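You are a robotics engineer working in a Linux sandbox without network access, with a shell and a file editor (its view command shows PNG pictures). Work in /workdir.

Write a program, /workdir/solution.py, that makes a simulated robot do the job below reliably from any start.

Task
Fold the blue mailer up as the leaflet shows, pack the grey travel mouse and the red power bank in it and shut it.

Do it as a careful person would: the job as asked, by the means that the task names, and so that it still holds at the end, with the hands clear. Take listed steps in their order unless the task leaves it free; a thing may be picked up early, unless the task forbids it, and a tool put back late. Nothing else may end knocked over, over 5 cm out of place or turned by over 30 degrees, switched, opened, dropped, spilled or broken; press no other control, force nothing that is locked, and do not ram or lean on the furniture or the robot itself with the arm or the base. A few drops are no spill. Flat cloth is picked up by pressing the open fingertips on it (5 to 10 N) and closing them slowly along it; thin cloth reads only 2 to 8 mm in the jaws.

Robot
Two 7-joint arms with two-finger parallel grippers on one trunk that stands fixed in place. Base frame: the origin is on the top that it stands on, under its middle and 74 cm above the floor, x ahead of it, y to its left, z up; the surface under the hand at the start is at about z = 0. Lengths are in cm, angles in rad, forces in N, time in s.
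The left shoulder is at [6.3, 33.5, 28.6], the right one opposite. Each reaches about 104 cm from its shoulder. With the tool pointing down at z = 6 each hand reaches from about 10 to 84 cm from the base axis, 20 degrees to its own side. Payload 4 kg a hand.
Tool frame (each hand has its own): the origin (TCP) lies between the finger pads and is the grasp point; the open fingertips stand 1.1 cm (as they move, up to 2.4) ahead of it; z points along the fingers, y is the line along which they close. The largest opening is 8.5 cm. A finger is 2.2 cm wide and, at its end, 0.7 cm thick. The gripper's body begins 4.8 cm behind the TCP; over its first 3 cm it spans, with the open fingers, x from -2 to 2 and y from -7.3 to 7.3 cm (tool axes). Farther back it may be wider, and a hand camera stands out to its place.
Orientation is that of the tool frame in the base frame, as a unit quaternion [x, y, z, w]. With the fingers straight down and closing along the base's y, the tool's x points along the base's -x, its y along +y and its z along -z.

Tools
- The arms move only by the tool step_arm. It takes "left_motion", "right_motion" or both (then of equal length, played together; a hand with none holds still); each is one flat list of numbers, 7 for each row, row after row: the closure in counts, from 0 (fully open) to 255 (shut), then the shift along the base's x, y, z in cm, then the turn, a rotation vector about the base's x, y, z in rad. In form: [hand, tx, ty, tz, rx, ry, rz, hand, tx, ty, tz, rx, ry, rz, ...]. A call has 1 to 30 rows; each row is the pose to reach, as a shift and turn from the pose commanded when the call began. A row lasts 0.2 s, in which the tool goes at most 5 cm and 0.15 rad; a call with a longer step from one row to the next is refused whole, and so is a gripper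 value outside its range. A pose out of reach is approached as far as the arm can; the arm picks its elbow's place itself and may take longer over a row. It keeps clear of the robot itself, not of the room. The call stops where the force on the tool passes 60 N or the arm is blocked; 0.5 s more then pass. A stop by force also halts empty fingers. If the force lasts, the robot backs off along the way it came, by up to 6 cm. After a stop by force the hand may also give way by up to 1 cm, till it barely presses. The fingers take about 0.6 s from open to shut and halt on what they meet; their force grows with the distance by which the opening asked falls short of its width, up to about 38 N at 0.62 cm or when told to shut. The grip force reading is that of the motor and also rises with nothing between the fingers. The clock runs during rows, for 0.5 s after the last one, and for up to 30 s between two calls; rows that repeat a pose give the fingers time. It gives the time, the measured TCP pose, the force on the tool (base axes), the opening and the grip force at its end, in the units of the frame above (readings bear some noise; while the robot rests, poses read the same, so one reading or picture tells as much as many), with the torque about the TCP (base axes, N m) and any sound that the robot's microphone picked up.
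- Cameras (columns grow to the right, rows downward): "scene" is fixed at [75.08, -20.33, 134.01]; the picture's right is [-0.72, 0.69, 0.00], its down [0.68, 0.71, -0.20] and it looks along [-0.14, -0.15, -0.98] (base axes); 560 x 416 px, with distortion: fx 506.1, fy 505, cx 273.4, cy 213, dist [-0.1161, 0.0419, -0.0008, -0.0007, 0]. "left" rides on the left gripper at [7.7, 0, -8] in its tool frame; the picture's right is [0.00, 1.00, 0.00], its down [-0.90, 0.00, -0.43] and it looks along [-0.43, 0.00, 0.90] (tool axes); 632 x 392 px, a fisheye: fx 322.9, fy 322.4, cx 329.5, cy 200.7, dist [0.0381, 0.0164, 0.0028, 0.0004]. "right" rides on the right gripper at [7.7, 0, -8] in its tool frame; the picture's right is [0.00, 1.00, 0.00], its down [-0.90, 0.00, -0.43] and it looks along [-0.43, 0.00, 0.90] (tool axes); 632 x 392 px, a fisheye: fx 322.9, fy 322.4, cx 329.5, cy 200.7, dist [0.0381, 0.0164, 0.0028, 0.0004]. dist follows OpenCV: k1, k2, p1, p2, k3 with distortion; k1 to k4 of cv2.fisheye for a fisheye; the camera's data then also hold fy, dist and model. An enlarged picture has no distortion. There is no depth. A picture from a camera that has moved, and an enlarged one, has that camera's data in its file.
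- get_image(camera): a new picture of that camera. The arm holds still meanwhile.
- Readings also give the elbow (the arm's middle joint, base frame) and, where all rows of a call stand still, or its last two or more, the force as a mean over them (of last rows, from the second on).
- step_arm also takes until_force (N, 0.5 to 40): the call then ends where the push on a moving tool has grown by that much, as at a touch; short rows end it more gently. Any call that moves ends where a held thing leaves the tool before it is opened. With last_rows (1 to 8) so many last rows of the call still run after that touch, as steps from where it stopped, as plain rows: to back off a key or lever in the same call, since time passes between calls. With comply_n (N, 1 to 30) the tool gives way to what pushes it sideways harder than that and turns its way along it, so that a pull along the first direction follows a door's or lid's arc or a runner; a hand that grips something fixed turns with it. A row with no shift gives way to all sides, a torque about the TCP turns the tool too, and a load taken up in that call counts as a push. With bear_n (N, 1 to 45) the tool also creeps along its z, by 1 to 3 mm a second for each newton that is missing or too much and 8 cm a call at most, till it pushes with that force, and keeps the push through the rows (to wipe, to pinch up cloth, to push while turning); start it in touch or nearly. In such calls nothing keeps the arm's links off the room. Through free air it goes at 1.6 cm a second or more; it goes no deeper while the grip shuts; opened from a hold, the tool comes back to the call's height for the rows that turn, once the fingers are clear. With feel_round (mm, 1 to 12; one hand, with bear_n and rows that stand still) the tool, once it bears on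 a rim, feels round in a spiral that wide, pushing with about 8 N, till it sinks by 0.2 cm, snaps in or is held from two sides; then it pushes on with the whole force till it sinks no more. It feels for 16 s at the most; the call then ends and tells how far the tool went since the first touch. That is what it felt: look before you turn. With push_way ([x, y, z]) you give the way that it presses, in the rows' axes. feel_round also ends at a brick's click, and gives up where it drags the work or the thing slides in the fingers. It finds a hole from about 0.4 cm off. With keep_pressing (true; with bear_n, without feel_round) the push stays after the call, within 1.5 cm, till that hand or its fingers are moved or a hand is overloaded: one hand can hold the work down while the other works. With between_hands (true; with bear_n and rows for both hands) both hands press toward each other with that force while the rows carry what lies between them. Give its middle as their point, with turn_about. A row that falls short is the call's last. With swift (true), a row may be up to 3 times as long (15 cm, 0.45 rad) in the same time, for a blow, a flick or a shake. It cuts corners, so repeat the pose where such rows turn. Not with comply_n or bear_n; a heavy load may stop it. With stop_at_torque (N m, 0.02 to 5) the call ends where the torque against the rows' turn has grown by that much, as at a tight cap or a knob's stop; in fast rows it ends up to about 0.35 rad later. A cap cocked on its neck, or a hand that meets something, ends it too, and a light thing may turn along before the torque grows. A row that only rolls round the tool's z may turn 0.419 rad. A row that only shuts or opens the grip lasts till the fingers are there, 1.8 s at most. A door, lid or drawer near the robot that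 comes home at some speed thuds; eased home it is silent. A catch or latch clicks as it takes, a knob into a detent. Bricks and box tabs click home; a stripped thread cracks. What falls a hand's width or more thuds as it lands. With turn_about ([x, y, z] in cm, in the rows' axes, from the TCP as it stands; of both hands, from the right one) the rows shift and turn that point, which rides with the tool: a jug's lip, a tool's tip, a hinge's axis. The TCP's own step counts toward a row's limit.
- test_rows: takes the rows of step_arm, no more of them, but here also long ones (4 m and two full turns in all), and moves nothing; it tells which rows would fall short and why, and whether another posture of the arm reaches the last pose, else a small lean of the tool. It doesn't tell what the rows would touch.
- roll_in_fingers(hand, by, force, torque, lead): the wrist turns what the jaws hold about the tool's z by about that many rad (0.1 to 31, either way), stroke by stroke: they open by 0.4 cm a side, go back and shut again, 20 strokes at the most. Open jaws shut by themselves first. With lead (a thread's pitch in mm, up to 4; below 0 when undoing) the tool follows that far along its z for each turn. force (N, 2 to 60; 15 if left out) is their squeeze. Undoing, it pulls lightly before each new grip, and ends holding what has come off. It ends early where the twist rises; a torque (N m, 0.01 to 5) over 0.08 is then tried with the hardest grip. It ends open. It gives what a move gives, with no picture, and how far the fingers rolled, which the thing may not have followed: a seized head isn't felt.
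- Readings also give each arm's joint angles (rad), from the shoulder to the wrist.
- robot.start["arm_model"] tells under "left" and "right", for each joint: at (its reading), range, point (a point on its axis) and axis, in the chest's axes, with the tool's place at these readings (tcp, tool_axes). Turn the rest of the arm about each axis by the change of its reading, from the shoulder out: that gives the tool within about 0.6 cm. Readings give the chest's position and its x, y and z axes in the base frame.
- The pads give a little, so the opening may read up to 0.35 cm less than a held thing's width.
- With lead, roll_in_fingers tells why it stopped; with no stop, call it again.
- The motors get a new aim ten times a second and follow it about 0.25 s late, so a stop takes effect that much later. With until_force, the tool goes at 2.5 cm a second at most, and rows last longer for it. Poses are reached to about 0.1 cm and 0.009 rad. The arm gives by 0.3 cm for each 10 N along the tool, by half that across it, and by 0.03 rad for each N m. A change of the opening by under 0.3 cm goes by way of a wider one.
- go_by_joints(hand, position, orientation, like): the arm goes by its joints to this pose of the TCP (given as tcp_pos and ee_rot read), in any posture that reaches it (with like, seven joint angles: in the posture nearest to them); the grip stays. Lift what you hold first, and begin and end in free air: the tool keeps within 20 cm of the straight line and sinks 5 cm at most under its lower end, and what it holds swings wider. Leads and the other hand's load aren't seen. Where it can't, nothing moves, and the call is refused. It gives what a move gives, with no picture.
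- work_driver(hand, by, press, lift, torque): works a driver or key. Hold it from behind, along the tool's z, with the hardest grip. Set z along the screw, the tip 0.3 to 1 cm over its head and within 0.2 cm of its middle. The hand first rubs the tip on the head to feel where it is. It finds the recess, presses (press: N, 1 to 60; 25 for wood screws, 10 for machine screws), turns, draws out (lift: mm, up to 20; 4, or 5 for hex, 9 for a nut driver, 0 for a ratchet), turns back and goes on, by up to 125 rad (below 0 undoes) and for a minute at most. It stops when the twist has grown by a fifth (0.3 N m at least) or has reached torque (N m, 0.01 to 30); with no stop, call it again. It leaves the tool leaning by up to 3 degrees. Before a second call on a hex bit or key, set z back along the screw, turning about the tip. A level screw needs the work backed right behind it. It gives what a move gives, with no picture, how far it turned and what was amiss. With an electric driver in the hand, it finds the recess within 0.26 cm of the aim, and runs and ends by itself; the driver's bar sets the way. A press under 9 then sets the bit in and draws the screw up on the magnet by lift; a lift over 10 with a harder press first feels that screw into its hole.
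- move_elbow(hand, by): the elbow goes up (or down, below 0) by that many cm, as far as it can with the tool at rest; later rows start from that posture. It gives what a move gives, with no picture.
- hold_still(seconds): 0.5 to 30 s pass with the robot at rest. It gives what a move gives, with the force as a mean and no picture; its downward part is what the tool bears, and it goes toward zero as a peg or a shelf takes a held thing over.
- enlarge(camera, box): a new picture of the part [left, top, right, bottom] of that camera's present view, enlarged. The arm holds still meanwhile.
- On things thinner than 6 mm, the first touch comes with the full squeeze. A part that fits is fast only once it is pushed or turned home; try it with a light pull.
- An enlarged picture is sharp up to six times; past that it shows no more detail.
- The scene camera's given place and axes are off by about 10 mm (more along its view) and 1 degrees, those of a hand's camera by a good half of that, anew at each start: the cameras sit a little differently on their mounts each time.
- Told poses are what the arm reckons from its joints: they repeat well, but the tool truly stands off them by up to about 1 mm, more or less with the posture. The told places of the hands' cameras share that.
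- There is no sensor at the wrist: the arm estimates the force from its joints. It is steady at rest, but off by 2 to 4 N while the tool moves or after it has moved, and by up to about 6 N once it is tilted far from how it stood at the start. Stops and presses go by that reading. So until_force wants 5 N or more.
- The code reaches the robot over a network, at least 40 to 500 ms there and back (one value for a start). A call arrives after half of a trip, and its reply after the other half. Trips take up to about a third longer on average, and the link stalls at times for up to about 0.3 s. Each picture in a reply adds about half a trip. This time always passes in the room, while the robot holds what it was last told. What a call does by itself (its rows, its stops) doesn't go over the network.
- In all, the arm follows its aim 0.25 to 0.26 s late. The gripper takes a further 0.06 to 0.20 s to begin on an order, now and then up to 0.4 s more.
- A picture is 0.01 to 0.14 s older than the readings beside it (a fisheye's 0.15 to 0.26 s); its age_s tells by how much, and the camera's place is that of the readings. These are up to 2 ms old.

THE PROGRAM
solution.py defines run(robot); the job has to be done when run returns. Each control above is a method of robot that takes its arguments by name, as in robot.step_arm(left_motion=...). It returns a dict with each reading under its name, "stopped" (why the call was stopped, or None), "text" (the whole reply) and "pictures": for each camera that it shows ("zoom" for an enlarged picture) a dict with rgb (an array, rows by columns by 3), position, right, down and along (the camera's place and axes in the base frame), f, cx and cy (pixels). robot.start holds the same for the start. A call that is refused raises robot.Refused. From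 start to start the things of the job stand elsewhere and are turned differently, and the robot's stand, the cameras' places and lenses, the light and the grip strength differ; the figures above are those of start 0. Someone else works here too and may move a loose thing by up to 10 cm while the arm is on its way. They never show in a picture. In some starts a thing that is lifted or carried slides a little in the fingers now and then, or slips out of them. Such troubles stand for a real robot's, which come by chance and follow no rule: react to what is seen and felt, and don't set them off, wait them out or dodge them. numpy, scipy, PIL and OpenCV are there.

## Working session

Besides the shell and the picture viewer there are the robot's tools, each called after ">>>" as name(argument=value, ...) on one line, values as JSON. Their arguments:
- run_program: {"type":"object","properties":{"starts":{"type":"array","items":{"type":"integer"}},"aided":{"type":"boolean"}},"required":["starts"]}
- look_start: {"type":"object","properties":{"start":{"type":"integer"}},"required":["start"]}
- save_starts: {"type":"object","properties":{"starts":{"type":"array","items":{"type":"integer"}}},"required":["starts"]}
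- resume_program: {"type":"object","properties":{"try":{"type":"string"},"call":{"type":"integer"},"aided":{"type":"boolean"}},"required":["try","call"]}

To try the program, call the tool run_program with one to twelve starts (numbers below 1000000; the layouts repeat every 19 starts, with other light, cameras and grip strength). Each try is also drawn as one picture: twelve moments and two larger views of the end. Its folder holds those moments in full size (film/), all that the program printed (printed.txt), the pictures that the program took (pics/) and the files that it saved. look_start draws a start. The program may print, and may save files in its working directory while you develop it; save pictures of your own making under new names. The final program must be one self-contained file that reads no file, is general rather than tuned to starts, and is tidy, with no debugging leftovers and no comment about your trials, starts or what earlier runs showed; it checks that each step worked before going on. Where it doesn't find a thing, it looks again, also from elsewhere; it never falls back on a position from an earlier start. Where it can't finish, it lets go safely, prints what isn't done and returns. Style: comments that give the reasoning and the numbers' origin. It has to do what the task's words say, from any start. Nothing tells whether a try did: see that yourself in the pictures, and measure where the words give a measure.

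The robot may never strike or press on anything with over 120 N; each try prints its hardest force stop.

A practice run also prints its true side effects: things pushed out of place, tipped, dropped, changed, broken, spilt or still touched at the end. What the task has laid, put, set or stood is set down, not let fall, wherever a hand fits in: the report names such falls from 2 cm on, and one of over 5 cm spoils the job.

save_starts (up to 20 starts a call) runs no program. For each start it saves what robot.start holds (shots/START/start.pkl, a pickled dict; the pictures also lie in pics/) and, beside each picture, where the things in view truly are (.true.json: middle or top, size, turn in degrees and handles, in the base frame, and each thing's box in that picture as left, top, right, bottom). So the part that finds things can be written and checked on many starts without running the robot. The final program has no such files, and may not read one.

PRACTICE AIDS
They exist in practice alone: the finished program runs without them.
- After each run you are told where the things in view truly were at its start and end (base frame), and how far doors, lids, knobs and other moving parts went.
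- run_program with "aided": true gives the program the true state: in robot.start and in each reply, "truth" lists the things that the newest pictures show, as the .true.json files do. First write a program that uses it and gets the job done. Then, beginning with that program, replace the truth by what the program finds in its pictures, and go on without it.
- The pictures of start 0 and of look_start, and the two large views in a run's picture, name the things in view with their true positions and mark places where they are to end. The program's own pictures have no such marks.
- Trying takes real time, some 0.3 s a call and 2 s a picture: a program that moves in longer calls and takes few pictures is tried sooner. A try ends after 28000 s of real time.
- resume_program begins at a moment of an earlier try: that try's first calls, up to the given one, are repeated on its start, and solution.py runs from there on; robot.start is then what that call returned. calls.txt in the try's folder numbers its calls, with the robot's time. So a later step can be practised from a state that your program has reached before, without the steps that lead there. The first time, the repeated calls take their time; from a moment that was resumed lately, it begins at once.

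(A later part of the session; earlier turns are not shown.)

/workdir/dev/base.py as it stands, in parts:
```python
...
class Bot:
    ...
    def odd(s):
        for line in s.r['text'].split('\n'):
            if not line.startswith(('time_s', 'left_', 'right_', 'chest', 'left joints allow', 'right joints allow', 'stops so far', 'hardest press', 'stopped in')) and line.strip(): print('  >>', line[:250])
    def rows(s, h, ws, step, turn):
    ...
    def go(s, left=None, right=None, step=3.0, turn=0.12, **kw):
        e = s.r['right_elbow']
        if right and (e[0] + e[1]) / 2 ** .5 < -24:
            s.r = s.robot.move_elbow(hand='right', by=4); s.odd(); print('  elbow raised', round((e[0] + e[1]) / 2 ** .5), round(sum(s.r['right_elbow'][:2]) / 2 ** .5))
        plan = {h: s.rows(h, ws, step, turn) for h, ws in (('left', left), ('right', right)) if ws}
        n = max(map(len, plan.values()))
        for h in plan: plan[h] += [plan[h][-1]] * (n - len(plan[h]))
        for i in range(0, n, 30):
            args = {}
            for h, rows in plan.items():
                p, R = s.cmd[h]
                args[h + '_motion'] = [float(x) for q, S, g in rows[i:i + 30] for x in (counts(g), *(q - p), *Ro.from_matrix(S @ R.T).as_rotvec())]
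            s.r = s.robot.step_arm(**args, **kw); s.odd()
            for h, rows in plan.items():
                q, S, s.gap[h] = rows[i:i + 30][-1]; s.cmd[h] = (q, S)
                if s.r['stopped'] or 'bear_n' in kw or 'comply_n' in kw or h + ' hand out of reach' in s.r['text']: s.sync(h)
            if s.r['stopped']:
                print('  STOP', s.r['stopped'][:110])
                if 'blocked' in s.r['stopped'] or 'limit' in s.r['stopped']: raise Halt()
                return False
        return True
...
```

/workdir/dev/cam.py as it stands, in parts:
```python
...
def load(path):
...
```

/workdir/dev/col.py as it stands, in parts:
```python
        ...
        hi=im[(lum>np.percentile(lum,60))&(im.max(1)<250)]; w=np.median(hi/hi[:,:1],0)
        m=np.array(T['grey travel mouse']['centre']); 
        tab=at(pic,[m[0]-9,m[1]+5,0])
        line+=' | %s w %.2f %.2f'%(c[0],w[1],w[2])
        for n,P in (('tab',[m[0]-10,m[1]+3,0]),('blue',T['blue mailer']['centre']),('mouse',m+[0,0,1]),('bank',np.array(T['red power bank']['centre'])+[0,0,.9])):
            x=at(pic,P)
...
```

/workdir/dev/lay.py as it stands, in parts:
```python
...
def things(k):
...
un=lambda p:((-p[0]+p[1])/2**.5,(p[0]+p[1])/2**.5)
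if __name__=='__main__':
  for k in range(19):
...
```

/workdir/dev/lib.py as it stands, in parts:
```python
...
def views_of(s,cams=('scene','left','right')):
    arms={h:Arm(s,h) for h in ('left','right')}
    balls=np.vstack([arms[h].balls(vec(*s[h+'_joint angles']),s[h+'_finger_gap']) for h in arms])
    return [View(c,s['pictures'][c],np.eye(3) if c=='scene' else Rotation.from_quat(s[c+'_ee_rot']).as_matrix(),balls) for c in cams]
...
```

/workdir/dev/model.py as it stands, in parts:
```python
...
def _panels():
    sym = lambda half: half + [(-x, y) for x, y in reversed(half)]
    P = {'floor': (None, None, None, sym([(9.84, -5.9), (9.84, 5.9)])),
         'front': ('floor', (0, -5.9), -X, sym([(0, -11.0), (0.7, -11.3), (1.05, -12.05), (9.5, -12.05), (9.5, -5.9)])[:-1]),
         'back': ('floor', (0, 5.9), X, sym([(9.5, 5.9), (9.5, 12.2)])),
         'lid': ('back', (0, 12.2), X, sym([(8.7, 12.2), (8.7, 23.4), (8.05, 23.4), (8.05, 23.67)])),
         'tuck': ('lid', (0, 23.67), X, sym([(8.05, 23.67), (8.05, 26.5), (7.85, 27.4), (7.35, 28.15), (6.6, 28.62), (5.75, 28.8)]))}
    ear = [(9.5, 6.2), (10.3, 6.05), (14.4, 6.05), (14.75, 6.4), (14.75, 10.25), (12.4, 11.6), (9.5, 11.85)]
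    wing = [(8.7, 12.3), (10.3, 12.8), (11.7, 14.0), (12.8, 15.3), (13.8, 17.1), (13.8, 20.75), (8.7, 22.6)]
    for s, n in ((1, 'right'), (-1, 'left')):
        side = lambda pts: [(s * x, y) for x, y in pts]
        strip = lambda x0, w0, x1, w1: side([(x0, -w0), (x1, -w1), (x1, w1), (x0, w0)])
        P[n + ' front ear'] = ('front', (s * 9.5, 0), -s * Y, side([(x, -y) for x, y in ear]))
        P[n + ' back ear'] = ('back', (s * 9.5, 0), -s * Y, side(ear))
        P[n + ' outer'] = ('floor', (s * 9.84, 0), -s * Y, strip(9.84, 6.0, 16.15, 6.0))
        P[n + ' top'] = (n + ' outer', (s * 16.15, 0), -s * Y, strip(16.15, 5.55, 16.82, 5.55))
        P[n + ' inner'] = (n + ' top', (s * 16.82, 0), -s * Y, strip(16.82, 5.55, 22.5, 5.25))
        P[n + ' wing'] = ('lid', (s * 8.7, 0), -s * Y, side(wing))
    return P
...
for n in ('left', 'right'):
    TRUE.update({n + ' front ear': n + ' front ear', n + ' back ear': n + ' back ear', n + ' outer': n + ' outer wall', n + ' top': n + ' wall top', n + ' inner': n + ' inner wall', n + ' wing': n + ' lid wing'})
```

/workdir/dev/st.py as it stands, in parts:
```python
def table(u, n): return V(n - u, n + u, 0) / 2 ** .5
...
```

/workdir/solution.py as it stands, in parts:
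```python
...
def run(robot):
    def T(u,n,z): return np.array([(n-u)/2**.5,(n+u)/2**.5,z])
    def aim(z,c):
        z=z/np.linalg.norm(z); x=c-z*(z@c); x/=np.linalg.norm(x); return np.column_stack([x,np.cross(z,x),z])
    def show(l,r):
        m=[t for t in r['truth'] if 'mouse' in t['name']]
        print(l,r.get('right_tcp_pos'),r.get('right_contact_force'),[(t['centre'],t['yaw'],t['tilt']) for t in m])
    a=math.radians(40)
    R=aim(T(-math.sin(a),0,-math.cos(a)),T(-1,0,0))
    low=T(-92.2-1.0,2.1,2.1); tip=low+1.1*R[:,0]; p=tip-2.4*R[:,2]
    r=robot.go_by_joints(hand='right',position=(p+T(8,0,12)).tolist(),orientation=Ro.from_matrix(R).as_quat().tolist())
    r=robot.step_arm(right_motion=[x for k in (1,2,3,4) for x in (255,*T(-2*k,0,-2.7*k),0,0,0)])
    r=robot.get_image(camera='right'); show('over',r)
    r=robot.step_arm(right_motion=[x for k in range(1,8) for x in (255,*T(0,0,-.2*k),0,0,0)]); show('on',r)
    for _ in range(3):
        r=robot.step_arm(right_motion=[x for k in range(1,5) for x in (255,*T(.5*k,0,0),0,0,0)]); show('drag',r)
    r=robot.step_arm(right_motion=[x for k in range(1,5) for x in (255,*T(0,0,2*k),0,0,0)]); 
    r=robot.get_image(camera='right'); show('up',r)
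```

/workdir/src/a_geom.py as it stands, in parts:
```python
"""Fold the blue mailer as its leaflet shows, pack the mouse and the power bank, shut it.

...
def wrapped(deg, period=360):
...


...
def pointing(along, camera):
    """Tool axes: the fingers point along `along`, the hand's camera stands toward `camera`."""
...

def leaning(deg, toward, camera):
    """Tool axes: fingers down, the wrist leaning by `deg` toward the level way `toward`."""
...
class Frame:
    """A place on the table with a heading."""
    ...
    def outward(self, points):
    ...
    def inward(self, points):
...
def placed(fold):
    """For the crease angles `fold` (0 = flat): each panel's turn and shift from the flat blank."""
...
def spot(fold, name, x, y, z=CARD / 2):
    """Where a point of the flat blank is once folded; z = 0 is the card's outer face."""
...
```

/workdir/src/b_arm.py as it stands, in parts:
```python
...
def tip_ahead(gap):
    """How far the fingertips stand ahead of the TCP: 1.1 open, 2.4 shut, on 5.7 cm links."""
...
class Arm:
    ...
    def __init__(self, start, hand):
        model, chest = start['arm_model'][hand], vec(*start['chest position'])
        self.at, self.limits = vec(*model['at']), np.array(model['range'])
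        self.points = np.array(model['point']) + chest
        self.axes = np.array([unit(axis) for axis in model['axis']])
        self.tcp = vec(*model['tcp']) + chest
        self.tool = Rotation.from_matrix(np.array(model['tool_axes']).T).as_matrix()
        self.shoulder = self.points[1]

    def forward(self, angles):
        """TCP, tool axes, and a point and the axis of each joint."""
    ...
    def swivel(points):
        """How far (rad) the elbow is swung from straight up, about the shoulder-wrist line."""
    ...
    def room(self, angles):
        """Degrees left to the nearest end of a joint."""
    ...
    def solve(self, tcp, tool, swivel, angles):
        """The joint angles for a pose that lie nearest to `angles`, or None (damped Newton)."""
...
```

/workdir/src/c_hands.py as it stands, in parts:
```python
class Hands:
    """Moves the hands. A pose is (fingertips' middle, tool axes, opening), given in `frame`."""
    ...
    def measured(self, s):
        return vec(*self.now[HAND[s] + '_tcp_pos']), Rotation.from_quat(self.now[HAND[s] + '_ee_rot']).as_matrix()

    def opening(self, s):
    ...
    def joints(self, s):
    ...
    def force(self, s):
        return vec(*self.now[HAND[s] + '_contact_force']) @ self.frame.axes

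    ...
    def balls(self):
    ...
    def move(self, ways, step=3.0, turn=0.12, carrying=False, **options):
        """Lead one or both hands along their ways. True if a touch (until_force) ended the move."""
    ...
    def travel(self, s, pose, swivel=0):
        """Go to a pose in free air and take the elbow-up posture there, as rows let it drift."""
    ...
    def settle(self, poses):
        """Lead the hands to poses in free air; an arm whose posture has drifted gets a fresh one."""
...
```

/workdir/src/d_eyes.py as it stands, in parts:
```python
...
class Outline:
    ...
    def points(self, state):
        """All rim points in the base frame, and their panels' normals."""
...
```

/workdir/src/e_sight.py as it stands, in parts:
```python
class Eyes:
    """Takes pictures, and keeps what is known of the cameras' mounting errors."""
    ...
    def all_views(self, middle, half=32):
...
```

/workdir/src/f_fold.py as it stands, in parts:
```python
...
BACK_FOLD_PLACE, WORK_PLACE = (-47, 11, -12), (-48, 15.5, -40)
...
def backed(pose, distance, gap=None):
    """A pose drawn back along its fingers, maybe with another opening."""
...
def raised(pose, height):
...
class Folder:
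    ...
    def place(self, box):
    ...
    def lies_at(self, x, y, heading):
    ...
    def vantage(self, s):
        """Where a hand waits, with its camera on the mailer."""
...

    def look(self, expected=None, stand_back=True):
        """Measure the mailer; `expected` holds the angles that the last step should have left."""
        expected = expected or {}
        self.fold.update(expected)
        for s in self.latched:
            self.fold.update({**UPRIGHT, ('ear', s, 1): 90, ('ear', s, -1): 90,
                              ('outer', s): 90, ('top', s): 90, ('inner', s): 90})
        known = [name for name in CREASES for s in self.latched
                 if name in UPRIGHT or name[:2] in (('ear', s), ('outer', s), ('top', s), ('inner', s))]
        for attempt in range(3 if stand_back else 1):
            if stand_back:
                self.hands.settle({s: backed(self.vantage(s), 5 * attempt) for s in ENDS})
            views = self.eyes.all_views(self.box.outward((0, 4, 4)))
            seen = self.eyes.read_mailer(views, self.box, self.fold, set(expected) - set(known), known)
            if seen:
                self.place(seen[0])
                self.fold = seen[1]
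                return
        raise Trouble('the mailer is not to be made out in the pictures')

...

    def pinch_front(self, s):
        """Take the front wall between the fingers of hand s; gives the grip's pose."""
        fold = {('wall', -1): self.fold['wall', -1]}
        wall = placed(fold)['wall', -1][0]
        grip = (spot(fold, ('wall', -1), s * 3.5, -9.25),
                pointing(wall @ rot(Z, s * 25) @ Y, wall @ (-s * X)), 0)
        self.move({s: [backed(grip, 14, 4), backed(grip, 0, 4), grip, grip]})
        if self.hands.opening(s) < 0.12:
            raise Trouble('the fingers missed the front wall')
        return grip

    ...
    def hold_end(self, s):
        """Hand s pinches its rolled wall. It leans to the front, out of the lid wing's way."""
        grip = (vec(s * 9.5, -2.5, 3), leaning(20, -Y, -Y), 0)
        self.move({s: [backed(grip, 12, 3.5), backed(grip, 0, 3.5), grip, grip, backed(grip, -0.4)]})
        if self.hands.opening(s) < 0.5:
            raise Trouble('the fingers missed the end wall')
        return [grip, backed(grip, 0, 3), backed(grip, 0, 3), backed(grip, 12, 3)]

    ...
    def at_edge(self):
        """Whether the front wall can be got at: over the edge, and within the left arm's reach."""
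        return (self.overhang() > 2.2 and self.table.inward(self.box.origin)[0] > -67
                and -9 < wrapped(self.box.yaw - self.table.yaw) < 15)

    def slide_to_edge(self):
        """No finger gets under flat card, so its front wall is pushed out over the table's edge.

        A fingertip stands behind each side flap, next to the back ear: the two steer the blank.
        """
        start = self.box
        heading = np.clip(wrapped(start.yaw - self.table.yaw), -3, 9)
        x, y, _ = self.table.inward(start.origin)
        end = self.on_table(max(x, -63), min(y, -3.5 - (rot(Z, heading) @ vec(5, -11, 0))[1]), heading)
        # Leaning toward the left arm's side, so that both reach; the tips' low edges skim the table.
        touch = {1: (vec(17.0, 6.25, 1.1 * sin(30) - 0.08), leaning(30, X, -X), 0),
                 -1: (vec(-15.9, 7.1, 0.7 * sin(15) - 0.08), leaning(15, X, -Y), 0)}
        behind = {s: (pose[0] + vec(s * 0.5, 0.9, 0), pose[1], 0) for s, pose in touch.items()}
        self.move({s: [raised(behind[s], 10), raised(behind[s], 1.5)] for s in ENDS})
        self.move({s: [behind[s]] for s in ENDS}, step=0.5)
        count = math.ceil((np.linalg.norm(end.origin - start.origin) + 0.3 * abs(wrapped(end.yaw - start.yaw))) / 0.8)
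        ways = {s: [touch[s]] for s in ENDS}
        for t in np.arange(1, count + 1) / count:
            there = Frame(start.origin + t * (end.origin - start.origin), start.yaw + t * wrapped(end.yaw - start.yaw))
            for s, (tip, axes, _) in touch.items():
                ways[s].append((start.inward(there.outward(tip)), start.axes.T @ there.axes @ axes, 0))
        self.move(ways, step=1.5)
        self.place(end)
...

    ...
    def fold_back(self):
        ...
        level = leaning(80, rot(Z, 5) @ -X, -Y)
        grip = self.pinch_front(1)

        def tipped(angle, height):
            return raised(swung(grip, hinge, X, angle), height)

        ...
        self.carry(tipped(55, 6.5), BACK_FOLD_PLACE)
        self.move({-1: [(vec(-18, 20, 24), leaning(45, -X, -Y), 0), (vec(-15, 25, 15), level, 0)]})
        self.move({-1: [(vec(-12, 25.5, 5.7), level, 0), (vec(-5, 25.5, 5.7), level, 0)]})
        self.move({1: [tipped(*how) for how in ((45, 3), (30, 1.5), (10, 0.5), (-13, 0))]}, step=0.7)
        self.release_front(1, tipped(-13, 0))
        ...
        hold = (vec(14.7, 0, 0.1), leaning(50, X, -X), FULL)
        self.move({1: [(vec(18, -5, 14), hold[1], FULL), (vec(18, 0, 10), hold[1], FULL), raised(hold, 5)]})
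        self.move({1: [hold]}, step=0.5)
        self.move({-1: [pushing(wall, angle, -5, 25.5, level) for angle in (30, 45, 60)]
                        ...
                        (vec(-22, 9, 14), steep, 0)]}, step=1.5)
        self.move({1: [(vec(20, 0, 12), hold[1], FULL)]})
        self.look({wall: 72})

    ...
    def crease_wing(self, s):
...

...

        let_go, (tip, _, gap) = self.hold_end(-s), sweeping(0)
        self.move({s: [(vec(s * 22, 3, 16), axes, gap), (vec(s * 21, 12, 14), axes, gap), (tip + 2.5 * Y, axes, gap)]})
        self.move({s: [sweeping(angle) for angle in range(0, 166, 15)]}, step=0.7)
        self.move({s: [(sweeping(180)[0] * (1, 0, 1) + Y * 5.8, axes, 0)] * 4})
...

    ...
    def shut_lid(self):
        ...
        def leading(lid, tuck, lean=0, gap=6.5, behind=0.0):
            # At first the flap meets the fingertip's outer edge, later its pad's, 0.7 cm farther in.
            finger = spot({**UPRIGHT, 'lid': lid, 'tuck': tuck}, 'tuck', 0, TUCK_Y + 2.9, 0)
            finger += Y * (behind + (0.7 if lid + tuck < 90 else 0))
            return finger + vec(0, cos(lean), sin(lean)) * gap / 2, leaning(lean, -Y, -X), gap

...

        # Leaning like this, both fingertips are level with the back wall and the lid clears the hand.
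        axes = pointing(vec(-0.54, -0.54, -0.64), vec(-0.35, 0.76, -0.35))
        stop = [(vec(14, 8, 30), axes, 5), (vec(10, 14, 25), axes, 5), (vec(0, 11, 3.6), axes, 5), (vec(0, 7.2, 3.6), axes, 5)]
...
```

```bash
cd /workdir; python3 - <<'E'
p='src/f_fold.py'; s=open(p).read()
s=s.replace("vec(-0.35, 0.76, -0.35)","vec(-0.35, 0.84, -0.41)")
s=s.replace("""            finger = spot({**UPRIGHT, 'lid': lid, 'tuck': tuck}, 'tuck', 0, TUCK_Y + 2.9, 0)
            finger += Y * (behind + (0.7 if lid + tuck < 90 else 0))
""","""            edge = 0.7 if lid + tuck < 90 else 0
            finger = spot({**UPRIGHT, 'lid': lid, 'tuck': tuck}, 'tuck', 0, TUCK_Y + 2.9 + edge, 0)
            finger += Y * (behind + edge)
""")
open(p,'w').write(s)
E
cat > src/g_pack.py <<'E'
class Packer(Folder):
    def unpacked(self):
        return []


E
cat > src/h_job.py <<'E'
# ------------------------------------------------------------------------------- the job

class Job(Packer):
    """Does whichever step the mailer, as last seen, needs next."""

    TRIES = 4   # of any one step

    def next_step(self):
        """The first step that is still to do, as (what it is, method, arguments); None at the end."""
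        fold = self.fold
        if self.table is None:
            return 'finding the mailer', self.survey, ()
        if fold['wall', -1] < 45:
            if not self.at_edge():
                return "sliding the mailer to the table's edge", self.slide_to_edge, ()
            return 'folding the front wall', self.fold_front, ()
        if fold['wall', 1] < 45:
            return 'folding the back wall', self.fold_back, ()
        if fold['lid'] < 45 and not self.lies_at(*WORK_PLACE):
            return 'turning the mailer to the arms', self.turn_to_arms, ()
        open_ends = [s for s in (-1, 1) if s not in self.latched]
        for s in open_ends:
            if min(fold['ear', s, 1], fold['ear', s, -1]) < 62:
                return f'folding the ears at the {HAND[s]} hand', self.fold_ears, (s,)
        for s in open_ends[::-1]:
            if fold['outer', s] < 27:
                return f'raising the outer wall at the {HAND[s]} hand', self.raise_flap, (s,)
        for s in open_ends:
            return f'rolling the inner wall at the {HAND[s]} hand', self.roll_wall, (s,)
        if fold['lid'] > 80:
            return None
        if fold['tuck'] < 30:
            return 'creasing the tuck flap', self.crease_tuck, ()
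        for s in ENDS:
            if fold['wing', s] < 80:
                return f'creasing the lid wing at the {HAND[s]} hand', self.crease_wing, (s,)
        for thing in self.unpacked():
            return f'packing the {thing.name}', self.pack, (thing,)
        return 'shutting the lid', self.shut_lid, ()

    def let_go(self):
        """Open the fingers a little and draw each hand back the way it points."""
        hands = self.hands
        for s in ENDS:
            hands.aim[s] = hands.measured(s)
            pose = hands.pose(s)
            if pose[0][2] < 21:
                gap = min(FULL, hands.opening(s) + 2) if pose[2] < hands.opening(s) - 0.1 else pose[2]
                try:
                    self.move({s: [backed(pose, 0, gap), backed(pose, 8, gap), raised(backed(pose, 12, gap), 4)]},
                              step=2)
                except Trouble as trouble:
                    print(f'The {HAND[s]} hand could not back off: {trouble}.')

    def do(self):
        tries, lost = {}, False
        while True:
            what, step, arguments = ('seeing the mailer', self.look, ()) if lost else self.next_step() or (None,) * 3
            if what is None:
                print('The mailer is folded, packed and shut.')
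                return
            tries[what] = tries.get(what, 0) + 1
            if tries[what] > self.TRIES * (3 if lost else 1):
                print(f'Not done: {what}, and the steps after it.')
                return
            try:
                step(*arguments)
                lost = False
            except Trouble as trouble:
                print(f'Trouble while {what}: {trouble}.')
                self.let_go()
                lost = self.table is not None


def run(robot):
    Job(robot).do()
E
cat > dev/mock.py <<'E'
# kinematic dry run: joint room along every move, for given swivels
from lib import *
class Mock:
    class Refused(Exception): pass
    def __init__(s,start):
        s.start=start; s.arms={h:Arm(start,h) for h in ('left','right')}; s.q={h:vec(*start[h+'_joint angles']) for h in s.arms}
        s.p={h:s.arms[h].forward(s.q[h])[:2] for h in s.arms}; s.g={h:8.5 for h in s.arms}; s.worst={}; s.trace=[]
    def reply(s):
        r={'stopped':None,'text':'heard: click, click'}
        for h in s.arms:
            r.update({h+'_tcp_pos':s.p[h][0],h+'_ee_rot':Rotation.from_matrix(s.p[h][1]).as_quat(),h+'_finger_gap':max(s.g[h],.9),h+'_joint angles':s.q[h],h+'_contact_force':[0,0,0]})
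        return r
    def track(s,h):
        a=s.arms[h]; sw=math.degrees(a.swivel(a.forward(s.q[h])[2])); best=None
        for w in (sw,sw-4,sw+4):
            q=a.solve(*s.p[h],w,s.q[h].copy())
            if q is not None:
                v=min(a.room(q),20)-.02*abs(w)-.01*np.degrees(np.abs(q-s.q[h]).max())
                if best is None or v>best[0]: best=(v,q,w)
        if best is None: room,q,w=-99,s.q[h],sw
        else: _,q,w=best; room=a.room(q)
        s.q[h]=q; s.trace.append((h,q.copy(),s.g[h]))
        if room<s.worst.get(h,(999,))[0]: s.worst[h]=(room,np.degrees(q).round().astype(int).tolist(),round(w),sys._getframe(4).f_lineno if False else s.line)
    def step_arm(s,**k):
        f=sys._getframe(1)
        while f.f_code.co_name in ('call','move','settle'): f=f.f_back
        s.line='%s:%d'%(f.f_code.co_name,f.f_lineno-f.f_code.co_firstlineno)
        for h in s.arms:
            if h+'_motion' in k:
                p,R=s.p[h]; last=np.zeros(7)
                for row in np.reshape(k[h+'_motion'],(-1,7)):
                    assert np.linalg.norm(row[1:4]-last[1:4])<5 and np.linalg.norm(Rotation.from_rotvec(row[4:]).__mul__(Rotation.from_rotvec(last[4:]).inv()).as_rotvec())<.15,s.line
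                    last=row; s.p[h]=(p+row[1:4],Rotation.from_rotvec(row[4:]).as_matrix()@R); s.g[h]=8.5*(1-row[0]/255); s.track(h)
        return s.reply()
    def go_by_joints(s,hand,position,orientation,like):
        print('    jump',hand,np.degrees(s.q[hand]).round(),'->',np.degrees(like).round())
        s.p[hand]=(vec(*position),Rotation.from_quat(orientation).as_matrix()); s.q[hand]=vec(*like); return s.reply()
    def move_elbow(s,hand,by): return s.reply()
def dry(k,upto=99):
    st=pickle.load(open('/workdir/shots/%d/start.pkl'%k,'rb')); T=things(k); m=Mock(st); j=Job(m)
    j.place(Frame(T['blue mailer']['centre'],T['blue mailer']['yaw'])); j.table=Frame(vec(1,1,0)*32.2/2**.5,135)
    def look(expected=None,stand_back=True):
        j.fold.update(expected or {})
        if stand_back: j.hands.settle({s:j.vantage(s) for s in ENDS})
    j.look=look
    for cameras in ({1: Y - 0.5 * X, -1: X - Y}, {1: -X - 0.3 * Y, -1: -X - Y}):
        j.hands.settle({s: (j.vantage(s)[0], pointing(j.vantage(s)[1][:, 2], cameras[s]), FULL) for s in ENDS})
    what='survey'
    for i in range(upto):
        print(k,what[:34],*['%s %.0f %s s%d %s'%(h[0],*w) for h,w in m.worst.items() if w[0]<12]); m.worst={}
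        n=j.next_step()
        if not n: break
        what=n[0]; n[1](*n[2])
    return m,j
if __name__=='__main__':
    for k in sys.argv[2:]: dry(int(k),int(sys.argv[1]))
E
time python3 dev/mock.py 30 17
```

```text
    jump right [  23.   36.   84.   99.  -49.   88. -188.] -> [-28.  17.   1.  97. -17.  66. 139.]
17 survey r -15 [22, 34, 81, 99, -47, 85, -190] s42 dry:8
17 sliding the mailer to the table's 
17 folding the front wall
    jump left [ -14.   21.  -65.  118. -148.  -23.   76.] -> [ 38.   9.   1. 120. -29.  23. -46.]
17 folding the back wall l -3 [41, 33, 4, 148, -159, 51, 177] s-1 fold_back:32 r -3 [-52, 76, -36, 63, -3, 120, 52] s-36 fold_back:12
17 turning the mailer to the arms
17 folding the ears at the right hand
17 folding the ears at the left hand l 9 [10, 45, -22, 136, -128, 37, 101] s16 fold_ears:13
17 raising the outer wall at the left
17 raising the outer wall at the righ
17 rolling the inner wall at the righ
17 rolling the inner wall at the left
17 creasing the tuck flap l 10 [-6, 46, -16, 135, -101, 71, 2] s12 crease_tuck:8
17 creasing the lid wing at the left  l -15 [20, 48, 12, 146, -108, 81, 190] s-8 crease_wing:11
17 creasing the lid wing at the right l -99 [37, 58, 2, 38, -16, 93, -40] s0 hold_end:3
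    jump left [ 25.  24.   0.  99. -39.  47.  -5.] -> [  1.  24. -84. 122.  90.  49.  23.]
17 shutting the lid
real	0m4.814s
user	0m4.827s
sys	0m0.088s
```

```bash
cd /workdir; python3 - <<'E'
p='src/f_fold.py'; s=open(p).read()
def rep(a,b):
    global s
    assert a in s,a
    s=s.replace(a,b)
rep("""        for cameras in ({1: Y - 0.5 * X, -1: X - Y}, {1: -X - 0.3 * Y, -1: -X - Y}):
            self.hands.settle({s: (self.vantage(s)[0], pointing(self.vantage(s)[1][:, 2], cameras[s]), FULL)
                               for s in ENDS})
            views += eyes.all_views(self.box.outward((0, 8, 0)), 40)
""","""        for s in ENDS:
            self.hands.travel(s, self.rolled_vantage(s, -55))
        views += eyes.all_views(self.box.outward((0, 8, 0)), 40)
        self.move({s: [self.rolled_vantage(s, 35)] for s in ENDS}, turn=0.14)
        views += eyes.all_views(self.box.outward((0, 8, 0)), 40)
""")
rep("""    def look(self, expected=None""","""    def rolled_vantage(self, s, roll):
        \"\"\"The vantage pose, with the camera rolled from the side away from the arm's shoulder.\"\"\"
        tip, axes, _ = self.vantage(s)
        away = (tip - self.box.inward(self.hands.arms[s].shoulder)) * (1, 1, 0)
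        return tip, pointing(axes[:, 2], rot(Z, roll) @ away), FULL

    def look(self, expected=None""")
rep("""        self.move({-1: [(vec(-18, 20, 24), leaning(45, -X, -Y), 0), (vec(-15, 25, 15), level, 0)]})
        self.move({-1: [(vec(-12, 25.5, 5.7), level, 0), (vec(-5, 25.5, 5.7), level, 0)]})
""","""        self.move({-1: [(vec(-13, 25.5, 22), leaning(35, -X, -Y), 0), (vec(-12, 25.5, 10), leaning(65, -X, -Y), 0)]})
        self.move({-1: [(vec(-11, 25.5, 5.7), level, 0), (vec(-5, 25.5, 5.7), level, 0)]})
""")
rep("""        self.move({1: [(vec(18, -5, 14), hold[1], FULL), (vec(18, 0, 10), hold[1], FULL), raised(hold, 5)]})
""","""        above = (vec(17, -1, 14), leaning(40, X, -X), FULL)
        self.move({1: [above, raised(hold, 5)]})
""")
rep("""        self.move({1: [(vec(20, 0, 12), hold[1], FULL)]})
""","""        self.move({1: [raised(hold, 5), above]})
""")
rep("""        self.move({s: [backed(grip, 12, 3.5), backed(grip, 0, 3.5), grip, grip, backed(grip, -0.4)]})
""","""        beside = (vec(s * 16, -5, 14), leaning(20, s * X - Y, -Y), 3.5)
        self.move({s: [beside, backed(grip, 6, 3.5), backed(grip, 0, 3.5), grip, grip, backed(grip, -0.4)]})
""")
rep("""backed(grip, 0, 3), backed(grip, 12, 3)]""","""backed(grip, 0, 3), backed(grip, 6, 3), beside]""")
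rep("""        self.move({s: [(vec(s * 22, 3, 16), axes, gap), (vec(s * 21, 12, 14), axes, gap), (tip + 2.5 * Y, axes, gap)]})
""","""        self.move({s: [(vec(s * 19, 3, 15), axes, gap), (vec(s * 17, 10, 13), axes, gap), (tip + 1.5 * Y, axes, gap)]})
""")
open(p,'w').write(s)
p='dev/mock.py'; s=open(p).read()
rep("""    for cameras in ({1: Y - 0.5 * X, -1: X - Y}, {1: -X - 0.3 * Y, -1: -X - Y}):
        j.hands.settle({s: (j.vantage(s)[0], pointing(j.vantage(s)[1][:, 2], cameras[s]), FULL) for s in ENDS})
""","""    for s in ENDS: j.hands.travel(s,j.rolled_vantage(s,-55))
    j.move({s:[j.rolled_vantage(s,35)] for s in ENDS})
""")
rep("print('    jump',","if VERB: print('    jump',")
rep("class Mock","VERB=len(sys.argv)<4\nclass Mock")
rep("        print(k,what[:34]","        if VERB or any(w[0]<12 for w in m.worst.values()): print(k,what[:34]")
rep("w[0]<12]); m.worst={}","w[0]<12])\n        m.worst={}")
open(p,'w').write(s)
E
python3 dev/mock.py 30 17; python3 dev/mock.py 4 $(seq 0 18)
```

```text
    jump left [ 42.  50.   4.  31.  -3.  99. 140.] -> [ 74.  25.   1. 100.  41.  33.  14.]
    jump right [ -16.   24.   30.   77.  -12.   83. -134.] -> [-28.  17.   1.  97. -17.  66. -35.]
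17 survey
17 sliding the mailer to the table's 
17 folding the front wall
    jump left [ -15.   22.  -67.  118. -145.  -24.   73.] -> [ 38.   9.   1. 120. -29.  23. -46.]
17 folding the back wall l 7 [20, 53, -29, 138, -2, -53, 30] s24 fold_back:19 r 8 [-45, 79, -18, 69, -7, 109, 67] s-20 fold_back:13
17 turning the mailer to the arms
17 folding the ears at the right hand
17 folding the ears at the left hand l 9 [10, 45, -22, 136, -128, 37, 101] s16 fold_ears:13
17 raising the outer wall at the left
17 raising the outer wall at the righ
17 rolling the inner wall at the righ
17 rolling the inner wall at the left
17 creasing the tuck flap l 10 [-6, 46, -16, 135, -101, 71, 2] s12 crease_tuck:8
17 creasing the lid wing at the left  l -9 [27, 49, 12, 140, -114, 80, 184] s-8 crease_wing:11
17 creasing the lid wing at the right
    jump left [ 25.  24.   0.  99. -39.  47.  -5.] -> [  1.  24. -84. 122.  90.  49.  23.]
17 shutting the lid
0 folding the back wall l -99 [21, 84, 6, 18, -62, 81, 28] s-2 carry:2 r 8 [-45, 79, -18, 69, -7, 109, 67] s-20 fold_back:13
1 folding the back wall l -99 [20, 89, 11, 11, -73, 86, 24] s-4 carry:2 r 8 [-45, 79, -18, 69, -7, 109, 67] s-20 fold_back:13
2 folding the back wall l 7 [20, 53, -29, 138, -2, -53, 30] s24 fold_back:19 r 8 [-45, 79, -18, 69, -7, 109, 67] s-20 fold_back:13
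3 folding the back wall l -99 [22, 84, 9, 18, -65, 81, 28] s-5 carry:2 r 8 [-45, 79, -18, 69, -7, 109, 67] s-20 fold_back:13
4 folding the back wall l -99 [22, 84, 9, 18, -65, 81, 28] s-5 carry:2 r 8 [-45, 79, -18, 69, -7, 109, 67] s-20 fold_back:13
5 folding the back wall l -99 [22, 84, 8, 18, -65, 81, 28] s-5 carry:2 r 8 [-45, 79, -18, 69, -7, 109, 67] s-20 fold_back:13
6 folding the back wall l -99 [22, 84, 9, 19, -65, 81, 28] s-5 carry:2 r 8 [-45, 79, -18, 69, -7, 109, 67] s-20 fold_back:13
7 folding the back wall l -99 [21, 84, 6, 18, -62, 81, 28] s-2 carry:2 r 8 [-45, 79, -18, 69, -7, 109, 67] s-20 fold_back:13
8 folding the back wall l -99 [21, 84, 5, 18, -62, 81, 28] s-2 carry:2 r 8 [-45, 79, -18, 69, -7, 109, 67] s-20 fold_back:13
9 folding the back wall l -99 [21, 84, 6, 18, -62, 81, 28] s-2 carry:2 r 8 [-45, 79, -18, 69, -7, 109, 67] s-20 fold_back:13
10 folding the back wall l -99 [22, 84, 8, 18, -65, 81, 28] s-4 carry:2 r 8 [-45, 79, -18, 69, -7, 109, 67] s-20 fold_back:13
11 folding the back wall l 7 [20, 53, -29, 138, -2, -53, 30] s24 fold_back:19 r 8 [-45, 79, -18, 69, -7, 109, 67] s-20 fold_back:13
12 folding the back wall l -99 [21, 84, 6, 18, -62, 81, 28] s-2 carry:2 r 8 [-45, 79, -18, 69, -7, 109, 67] s-20 fold_back:13
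13 folding the back wall l -99 [22, 84, 8, 20, -65, 81, 29] s-5 carry:2 r 8 [-45, 79, -18, 69, -7, 109, 67] s-20 fold_back:13
14 folding the back wall l -99 [22, 84, 9, 19, -65, 81, 28] s-5 carry:2 r 8 [-45, 79, -18, 69, -7, 109, 67] s-20 fold_back:13
15 folding the back wall l 7 [20, 53, -29, 138, -1, -53, 30] s24 fold_back:19 r 8 [-45, 79, -18, 69, -7, 109, 67] s-20 fold_back:13
16 folding the back wall l -99 [22, 84, 8, 18, -65, 81, 28] s-5 carry:2 r 8 [-45, 79, -18, 69, -7, 109, 67] s-20 fold_back:13
17 folding the back wall l 7 [20, 53, -29, 138, -2, -53, 30] s24 fold_back:19 r 8 [-45, 79, -18, 69, -7, 109, 67] s-20 fold_back:13
18 folding the back wall l 7 [20, 53, -29, 138, -2, -53, 30] s24 fold_back:19 r 8 [-45, 79, -18, 69, -7, 109, 67] s-20 fold_back:13
```

```bash
cd /workdir; python3 - <<'E'
p='src/f_fold.py'; s=open(p).read()
def rep(a,b):
    global s
    assert a in s,a
    s=s.replace(a,b)
rep("def pinch_front(self, s):","def pinch_front(self, s, lean=25):")
rep("rot(Z, s * 25) @ Y","rot(Z, s * lean) @ Y")
rep("""        grip = self.pinch_front(1)

        def tipped""","""        grip = self.pinch_front(1, lean=35)

        def tipped""")
rep("self.table.yaw), -3, 9)","self.table.yaw), 2, 10)")
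rep("max(x, -63)","max(x, -61)")
rep("[0] > -67","[0] > -64")
rep("and -9 < wrapped","and -3 < wrapped")
open(p,'w').write(s)
E
python3 dev/mock.py 4 0 1 2 7 12 17 | cut -c1-150
cat > dev/hook.py <<'E'


# ================= practice only =================
import pickle, base64, time
TRUE = {('wall', -1): 'front wall', ('wall', 1): 'back wall', 'lid': 'lid', 'tuck': 'tuck flap'}
for _s, _n in ((-1, 'left'), (1, 'right')):
    TRUE.update({('ear', _s, -1): _n + ' front ear', ('ear', _s, 1): _n + ' back ear', ('outer', _s): _n + ' outer wall', ('top', _s): _n + ' wall top', ('inner', _s): _n + ' inner wall', ('wing', _s): _n + ' lid wing'})
AB = {k: ''.join(w[0] for w in n.split()) for k, n in TRUE.items()}
class D: n = 0; T = {}; fold = {}; shown = {}; looks = 0; snaps = 0; job = None; elbow = 0; pics = []
def log(*a):
    with open('log.txt', 'a') as f: print(*a, file=f)
ff = lambda v, n=1: ','.join(('%.' + str(n) + 'f') % x for x in v)
class Spy:
    def __init__(s, robot): s._r = robot; s.start = robot.start; s.Refused = robot.Refused; note(robot.start)
    def __getattr__(s, k):
        def call(**kw):
            D.n += 1; r = getattr(s._r, k)(**kw); note(r)
            if k in ('get_image', 'enlarge'): D.pics.append(D.n)
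            else:
                for line in r['text'].split('\n'):
                    if line.strip() and not line.startswith(('time_s', 'left_', 'right_', 'chest', 'left joints allow', 'right joints allow', 'stops so far', 'truth', 'truly')): log('    >>', line[:170])
                e = (r['right_elbow'][0] + r['right_elbow'][1]) / 2 ** .5; D.elbow = min(D.elbow, e)
            return r
        return call
def note(r):
    if 'truth' not in r: return
    now = {t['name'].replace('blue mailer ', ''): t for t in r['truth']}
    D.fresh = now; D.T.update(now)
    for k, n in TRUE.items():
        if n in now: D.fold[k] = now[n]['now']
def true_box():
    m = D.T.get('blue mailer')
    if not m: return None
    return Frame(m['centre'], m['yaw'])
def snap(hands, label):
    m = D.T.get('blue mailer')
    if not m: return
    fr = placed(D.fold); F = hands.frame; Rm = F.axes.T @ rot(Z, m['yaw']); tm = F.inward(m['centre']) - Z * .15
    if m['tilt'] > 0:
        src = [(0, 0, .15)]; dst = [m['centre']]
        for k in (('wall', 1), ('wall', -1), ('outer', 1), ('outer', -1)):
            if TRUE[k] in D.fresh: src.append((*PANELS[k][1], .15)); dst.append(D.fresh[TRUE[k]]['pivot'])
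        src = np.array(src, float); dst = F.inward(dst)
        if len(src) >= 3 and np.linalg.matrix_rank(src - src.mean(0), 0.1) == 2:
            Rm = Rotation.align_vectors(dst - dst.mean(0), src - src.mean(0))[0].as_matrix(); tm = dst.mean(0) - Rm @ src.mean(0)
    k = 11; im = np.full((300, 1320, 3), 255, np.uint8)
    views = [(lambda p: np.c_[260 + k * p[:, 0], 275 - k * p[:, 2]], 0, 520), (lambda p: np.c_[200 + k * p[:, 1], 275 - k * p[:, 2]], 520, 950), (lambda p: np.c_[185 + 7 * p[:, 0], 190 - 7 * p[:, 1]], 950, 1320)]
    for f, u0, u1 in views:
        v = np.full((300, u1 - u0, 3), 255, np.uint8)
        if u0 < 900: cv2.line(v, (0, 275), (600, 275), (150, 150, 150))
        poly = lambda q, col, hull=False: cv2.polylines(v, [cv2.convexHull((f(q) * 16).astype(np.int32)) if hull else (f(q) * 16).astype(np.int32)], True, col, 1, cv2.LINE_AA, 4)
        for s, col in ((1, (0, 150, 0)), (-1, (0, 0, 220))):
            p, R = hands.measured(s)
            for box in hand_boxes(min(8.5, hands.opening(s))): poly(F.inward(box @ R.T + p), col, True)
        for name, (_, _, _, pts) in PANELS.items():
            R, t = fr[name]; poly((np.c_[pts, np.full(len(pts), .15)] @ R.T + t) @ Rm.T + tm, (200, 80, 0))
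        for n in ('grey travel mouse', 'red power bank'):
            if n in D.T:
                t = D.T[n]; c = np.array([(a, b, c) for a in (-.5, .5) for b in (-.5, .5) for c in (-.5, .5)]) * t['size']
                poly(F.inward(c @ rot(Z, t['yaw']).T + t['centre']), (0, 0, 0), True)
        im[:, u0:u1] = v; im[:, u0] = 0
    cv2.putText(im, label, (5, 15), 0, .5, (0, 0, 0)); im[-1] = 0
    cv2.imwrite('snap_%03d.png' % D.n, im)
def hand_boxes(gap):
    a = tip_ahead(gap); h = gap / 2; out = []
    def prism(pts, x0, x1): out.append(np.array([(x, y, z) for x in (x0, x1) for y, z in pts]))
    rect = lambda y0, y1, z0, z1: [(y0, z0), (y1, z0), (y1, z1), (y0, z1)]
    k = 6.1 + 1.2 * min(1, gap / 8.5); kz = -6.2 - 3 * gap / 8.5
    for s in (1, -1):
        prism(rect(s * h, s * (h + .7), a, a - 3.7), -1.1, 1.1); prism(rect(s * h, s * (h + 1.3), a - .7, a - 5), -1.0, 1.0)
        prism([(s * (h + .5), a - 4.2), (s * (h + 3.2), a - 4.3), (s * k, kz), (s * 3, -8.5)], -1.4, 1.4)
    prism([(-1.5, -4.8), (1.5, -4.8), (4.2, -8), (-4.2, -8)], -2, 2); prism(rect(-3.7, 3.7, -9.8, -35), -3.7, 3.7)
    prism(rect(-1.7, 1.7, -8.2, -12.3), -5.4, -3.3); prism(rect(-2, 2, -8.3, -12), 6, 9.6); prism(rect(-4, 4, -13.6, -16.5), 3.5, 7.7)
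    return out
import sys
_move = Hands.move
def move(self, ways, *a, **k):
    f = sys._getframe(1); label = '%s:%d' % (f.f_code.co_name, f.f_lineno - f.f_code.co_firstlineno)
    try: return _move(self, ways, *a, **k)
    finally:
        ch = {n: x for n, x in D.fold.items() if abs(x - D.shown.get(n, 0)) > 2.5}; D.shown.update(ch)
        txt = ' '.join('%s=%.0f' % (AB[n], x) for n, x in ch.items()); m = D.T.get('blue mailer')
        if m:
            o = self.frame.inward(m['centre']); dy = wrapped(m['yaw'] - self.frame.yaw)
            if np.abs(o - Z * .2).max() > .25 or abs(dy) > 1.5 or m['tilt']: txt += ' M%s y%+.0f t%s' % (ff(o), dy, m['tilt'])
        sw = lambda s: math.degrees(Arm.swivel(self.arms[s].forward(self.joints(s))[2]))
        log('  %d %s %s' % (D.n, label, txt), *['|%s %s F%s g%.1f s%.0f r%.0f' % (HAND[s][0].upper(), ff(self.pose(s, True)[0]), ff(self.force(s), 0), self.opening(s), sw(s), self.arms[s].room(self.joints(s))) for s in ways])
        snap(self, '%d %s' % (D.n, label))
Hands.move = move
_read = Eyes.read_mailer
def read_mailer(self, views, box, fold, *a):
    t = time.time(); got = _read(self, views, box, fold, *a); tb = true_box()
    pickle.dump(dict(views=[(v.camera, {k: x for k, x in v.picture.items() if k != 'rgb'}, v.mount, cv2.imencode('.png', v.picture['rgb'])[1]) for v in views], balls=self.hands.balls(), fixes=self.fixes, box=(box.origin, box.yaw), fold=dict(fold), args=a,
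                     true=(D.T.get('blue mailer'), dict(D.fold)), things={n: D.T.get(n) for n in ('grey travel mouse', 'red power bank')}), open('look_%03d.pkl' % D.n, 'wb'))
    txt = 'LOOK %d %s %.1fs' % (D.n, self.tally.tolist(), time.time() - t)
    if got and tb:
        txt += ' err %s y%.1f ' % (ff(tb.inward(got[0].origin)[:2], 2), wrapped(got[0].yaw - tb.yaw)) + ' '.join('%s %.0f/%.0f' % (AB[n], got[1][n], D.fold[n]) for n in CREASES if n in D.fold and abs(got[1][n] - D.fold[n]) > 4)
    elif got: txt += ' ' + ' '.join('%s=%.0f' % (AB[n], x) for n, x in got[1].items() if abs(x) > 4)
    else: txt += ' NOT SEEN'
    log(txt)
    if TRUST and tb:
        if got and np.linalg.norm(got[0].origin - tb.origin) < .25 and abs(wrapped(got[0].yaw - tb.yaw)) < 1: tb = got[0]
        return tb, {**fold, **D.fold}
    return got
Eyes.read_mailer = read_mailer
_next = Job.next_step
def next_step(self):
    n = _next(self); h = self.hands
    if self.box is not None:
        tb = true_box()
        if tb and not D.looks: log('survey err', ff(tb.inward(self.box.origin)[:2], 2), '%.1f' % wrapped(self.box.yaw - tb.yaw), getattr(self, 'tally', np.zeros(0)).tolist(), 'edge', self.table and (ff(self.table.origin), round(self.table.yaw, 1)), {c: ff(x, 2) for c, x in self.eyes.fixes.items()})
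        D.looks += 1
    log('STEP call %d t%.0f elbow %.0f: %s' % (D.n, h.now['time_s'], D.elbow, n and n[0])); D.elbow = 0
    keep = {k: v for k, v in self.__dict__.items() if k not in ('hands', 'eyes', 'move')}
    enc = lambda v: ('F', v.origin, v.yaw) if isinstance(v, Frame) else v
    pickle.dump(dict(n=D.n, job={k: enc(v) for k, v in keep.items()}, aim=h.aim, gap=h.gap, fixes=self.eyes.fixes, now={k: v for k, v in h.now.items() if k not in ('pictures', 'truth', 'text')}, model={k: D.first[k] for k in ('arm_model', 'chest position')},
                     scene={k: v for k, v in D.first['pictures']['scene'].items() if k != 'rgb'}, size=D.first['pictures']['scene']['rgb'].shape, fold=D.fold), open('mark_%03d.pkl' % D.n, 'wb'))
    if n and STOP and STOP in n[0]: raise SystemExit
    return n
Job.next_step = next_step
def run(robot):
    spy = Spy(robot); D.first = robot.start
    if STATE:
        d = pickle.loads(base64.b64decode(STATE)); D.n = d['n']; D.fold = {**d['fold'], **D.fold}; D.looks = 1
        D.first = spy.start = {**d['now'], **d['model'], 'text': '', 'pictures': {'scene': {**d['scene'], 'rgb': np.full(d['size'], 128, np.uint8)}}}
    job = Job(spy)
    if STATE:
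        job.__dict__.update({k: Frame(v[1], v[2]) if isinstance(v, tuple) and v[:1] == ('F',) else v for k, v in d['job'].items()})
        job.hands.aim, job.hands.gap, job.eyes.fixes = d['aim'], d['gap'], d['fixes']; job.place(job.box); job.look()
    try: job.do()
    except SystemExit: print('stopped for practice')
E
cat > mk.sh <<'E'
# usage: [S=runs/NNN_startK/mark_123] [TRUST=1] [STOP=word] sh mk.sh [final]
if [ "$1" = final ]; then cat src/*.py > solution.py; else
{ cat src/*.py; if [ -n "$S" ]; then echo "STATE = '$(base64 -w0 $S.pkl)'"; else echo "STATE = None"; fi; echo "TRUST = ${TRUST:-0}; STOP = '$STOP'"; cat dev/hook.py; } > solution.py; fi; python3 -m py_compile solution.py
E
TRUST=1 sh mk.sh
```

```text
0 folding the back wall l 6 [53, 48, 16, 139, -158, 60, 168] s-11 fold_back:19 r 8 [-45, 79, -18, 69, -7, 109, 67] s-20 fold_back:13
1 folding the back wall l 6 [55, 49, 19, 139, -157, 60, 167] s-13 fold_back:19 r 8 [-45, 79, -18, 69, -7, 109, 67] s-20 fold_back:13
2 folding the back wall l 6 [54, 49, 18, 139, -157, 60, 167] s-12 fold_back:19 r 8 [-45, 79, -18, 69, -7, 109, 67] s-20 fold_back:13
7 folding the back wall l 6 [57, 50, 21, 139, -156, 62, 165] s-14 fold_back:20 r 8 [-45, 79, -18, 69, -7, 109, 67] s-20 fold_back:13
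12 folding the back wall l 6 [53, 49, 16, 139, -158, 60, 169] s-11 fold_back:20 r 8 [-45, 79, -18, 69, -7, 109, 67] s-20 fold_back:13
17 folding the back wall l 6 [54, 49, 18, 139, -157, 60, 167] s-12 fold_back:19 r 8 [-45, 79, -18, 69, -7, 109, 67] s-20 fold_back:13
```

>>> run_program(starts=[12], aided=true)

```text
start 12: the program ran to its end; ended at 59 s after 45 calls; force stops 0; side effects: none; picture: runs/054_start12/film.png
truly, at the start (base frame, cm): blue mailer middle [55.2, -37.3, 0.2], turned 103.0 degrees; grey travel mouse middle [64.8, -63.0, 1.1], turned 60.0 degrees; blue mailer inside top [54.8, -37.4, 0.3], turned 103.0 degrees; red power bank middle [30.6, -25.0, 0.9], turned -160.0 degrees; leaflet middle [30.4, -65.5, 13.3], turned 137.0 degrees; blue mailer left back ear middle [49.3, -51.1, 0.2], turned to 0.0 degrees (shut 90.0, open 0.0); blue mailer left lid wing middle [40.2, -52.2, 0.2], turned to 0.0 degrees (shut 90.0, open 0.0); blue mailer left inner wall middle [59.7, -56.7, 0.2], turned to -0.0 degrees (shut 90.0, open 0.0); blue mailer left wall top middle [59.0, -53.4, 0.2], turned to -0.0 degrees (shut 90.0, open 0.0); blue mailer left outer wall middle [58.2, -50.0, 0.2], turned to 0.0 degrees (shut 90.0, open 0.0); blue mailer back wall middle [46.4, -39.4, 0.2], turned to -0.0 degrees (shut 90.0, open 0.0); blue mailer lid middle [37.7, -41.4, 0.2], turned to -0.0 degrees (shut 90.0, open 0.0); blue mailer left front ear middle [66.6, -47.1, 0.2], turned to -0.0 degrees (shut 90.0, open 0.0); blue mailer tuck flap middle [29.4, -43.4, 0.2], turned to -0.0 degrees (shut 90.0, open 0.0); blue mailer right inner wall middle [50.7, -17.9, 0.2], turned to 0.0 degrees (shut 90.0, open 0.0); blue mailer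 right wall top middle [51.4, -21.3, 0.2], turned to 0.0 degrees (shut 90.0, open 0.0)
truly, at the end (base frame, cm): blue mailer middle [55.2, -37.3, 0.2], turned 103.0 degrees; grey travel mouse middle [64.8, -63.0, 1.1], turned 60.0 degrees; blue mailer inside top [54.8, -37.4, 0.3], turned 103.0 degrees; red power bank middle [30.6, -25.0, 0.9], turned -160.0 degrees; blue mailer right inner wall middle [50.7, -17.9, 0.2], turned to 0.0 degrees (shut 90.0, open 0.0); blue mailer right wall top middle [51.4, -21.3, 0.2], turned to 0.0 degrees (shut 90.0, open 0.0); blue mailer right outer wall middle [52.2, -24.7, 0.2], turned to -0.0 degrees (shut 90.0, open 0.0); blue mailer right front ear middle [61.1, -23.5, 0.2], turned to -0.0 degrees (shut 90.0, open 0.0); blue mailer lid middle [37.7, -41.4, 0.2], turned to -0.0 degrees (shut 90.0, open 0.0); blue mailer back wall middle [46.4, -39.4, 0.2], turned to -0.0 degrees (shut 90.0, open 0.0); blue mailer right back ear middle [43.8, -27.5, 0.2], turned to 0.0 degrees (shut 90.0, open 0.0); blue mailer left lid wing middle [40.2, -52.2, 0.2], turned to 0.0 degrees (shut 90.0, open 0.0); blue mailer left back ear middle [49.3, -51.1, 0.2], turned to 0.0 degrees (shut 90.0, open 0.0); blue mailer tuck flap middle [29.4, -43.4, 0.2], turned to -0.0 degrees (shut 90.0, open 0.0); leaflet middle [30.4, -65.5, 13.3], turned 137.0 degrees; blue mailer right lid wing middle [35.1, -30.7, 0.2], turned to 0.0 degrees (shut 90.0, open 0.0)
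truly, parts that move: blue mailer left back ear turns from 90 (shut) to 0 (open) degrees: 0 at the start, 0 to 0 on the way, 0 at the end; blue mailer left lid wing turns from 90 (shut) to 0 (open) degrees: 0 at the start, 0 to 0 on the way, 0 at the end; blue mailer left inner wall turns from 90 (shut) to 0 (open) degrees: -0 at the start, -0 to -0 on the way, -0 at the end; blue mailer left wall top turns from 90 (shut) to 0 (open) degrees: -0 at the start, -0 to -0 on the way, -0 at the end; blue mailer left outer wall turns from 90 (shut) to 0 (open) degrees: 0 at the start, 0 to 0 on the way, 0 at the end; blue mailer back wall turns from 90 (shut) to 0 (open) degrees: -0 at the start, -0 to -0 on the way, -0 at the end; blue mailer lid turns from 90 (shut) to 0 (open) degrees: -0 at the start, -0 to -0 on the way, -0 at the end; blue mailer left front ear turns from 90 (shut) to 0 (open) degrees: -0 at the start, -0 to -0 on the way, -0 at the end
Trouble while finding the mailer: the views of the flat mailer disagree.
Trouble while finding the mailer: the views of the flat mailer disagree.
Trouble while finding the mailer: the views of the flat mailer disagree.
Trouble while finding the mailer: the views of the flat mailer disagree.
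Not done: finding the mailer, and the steps after it.
```

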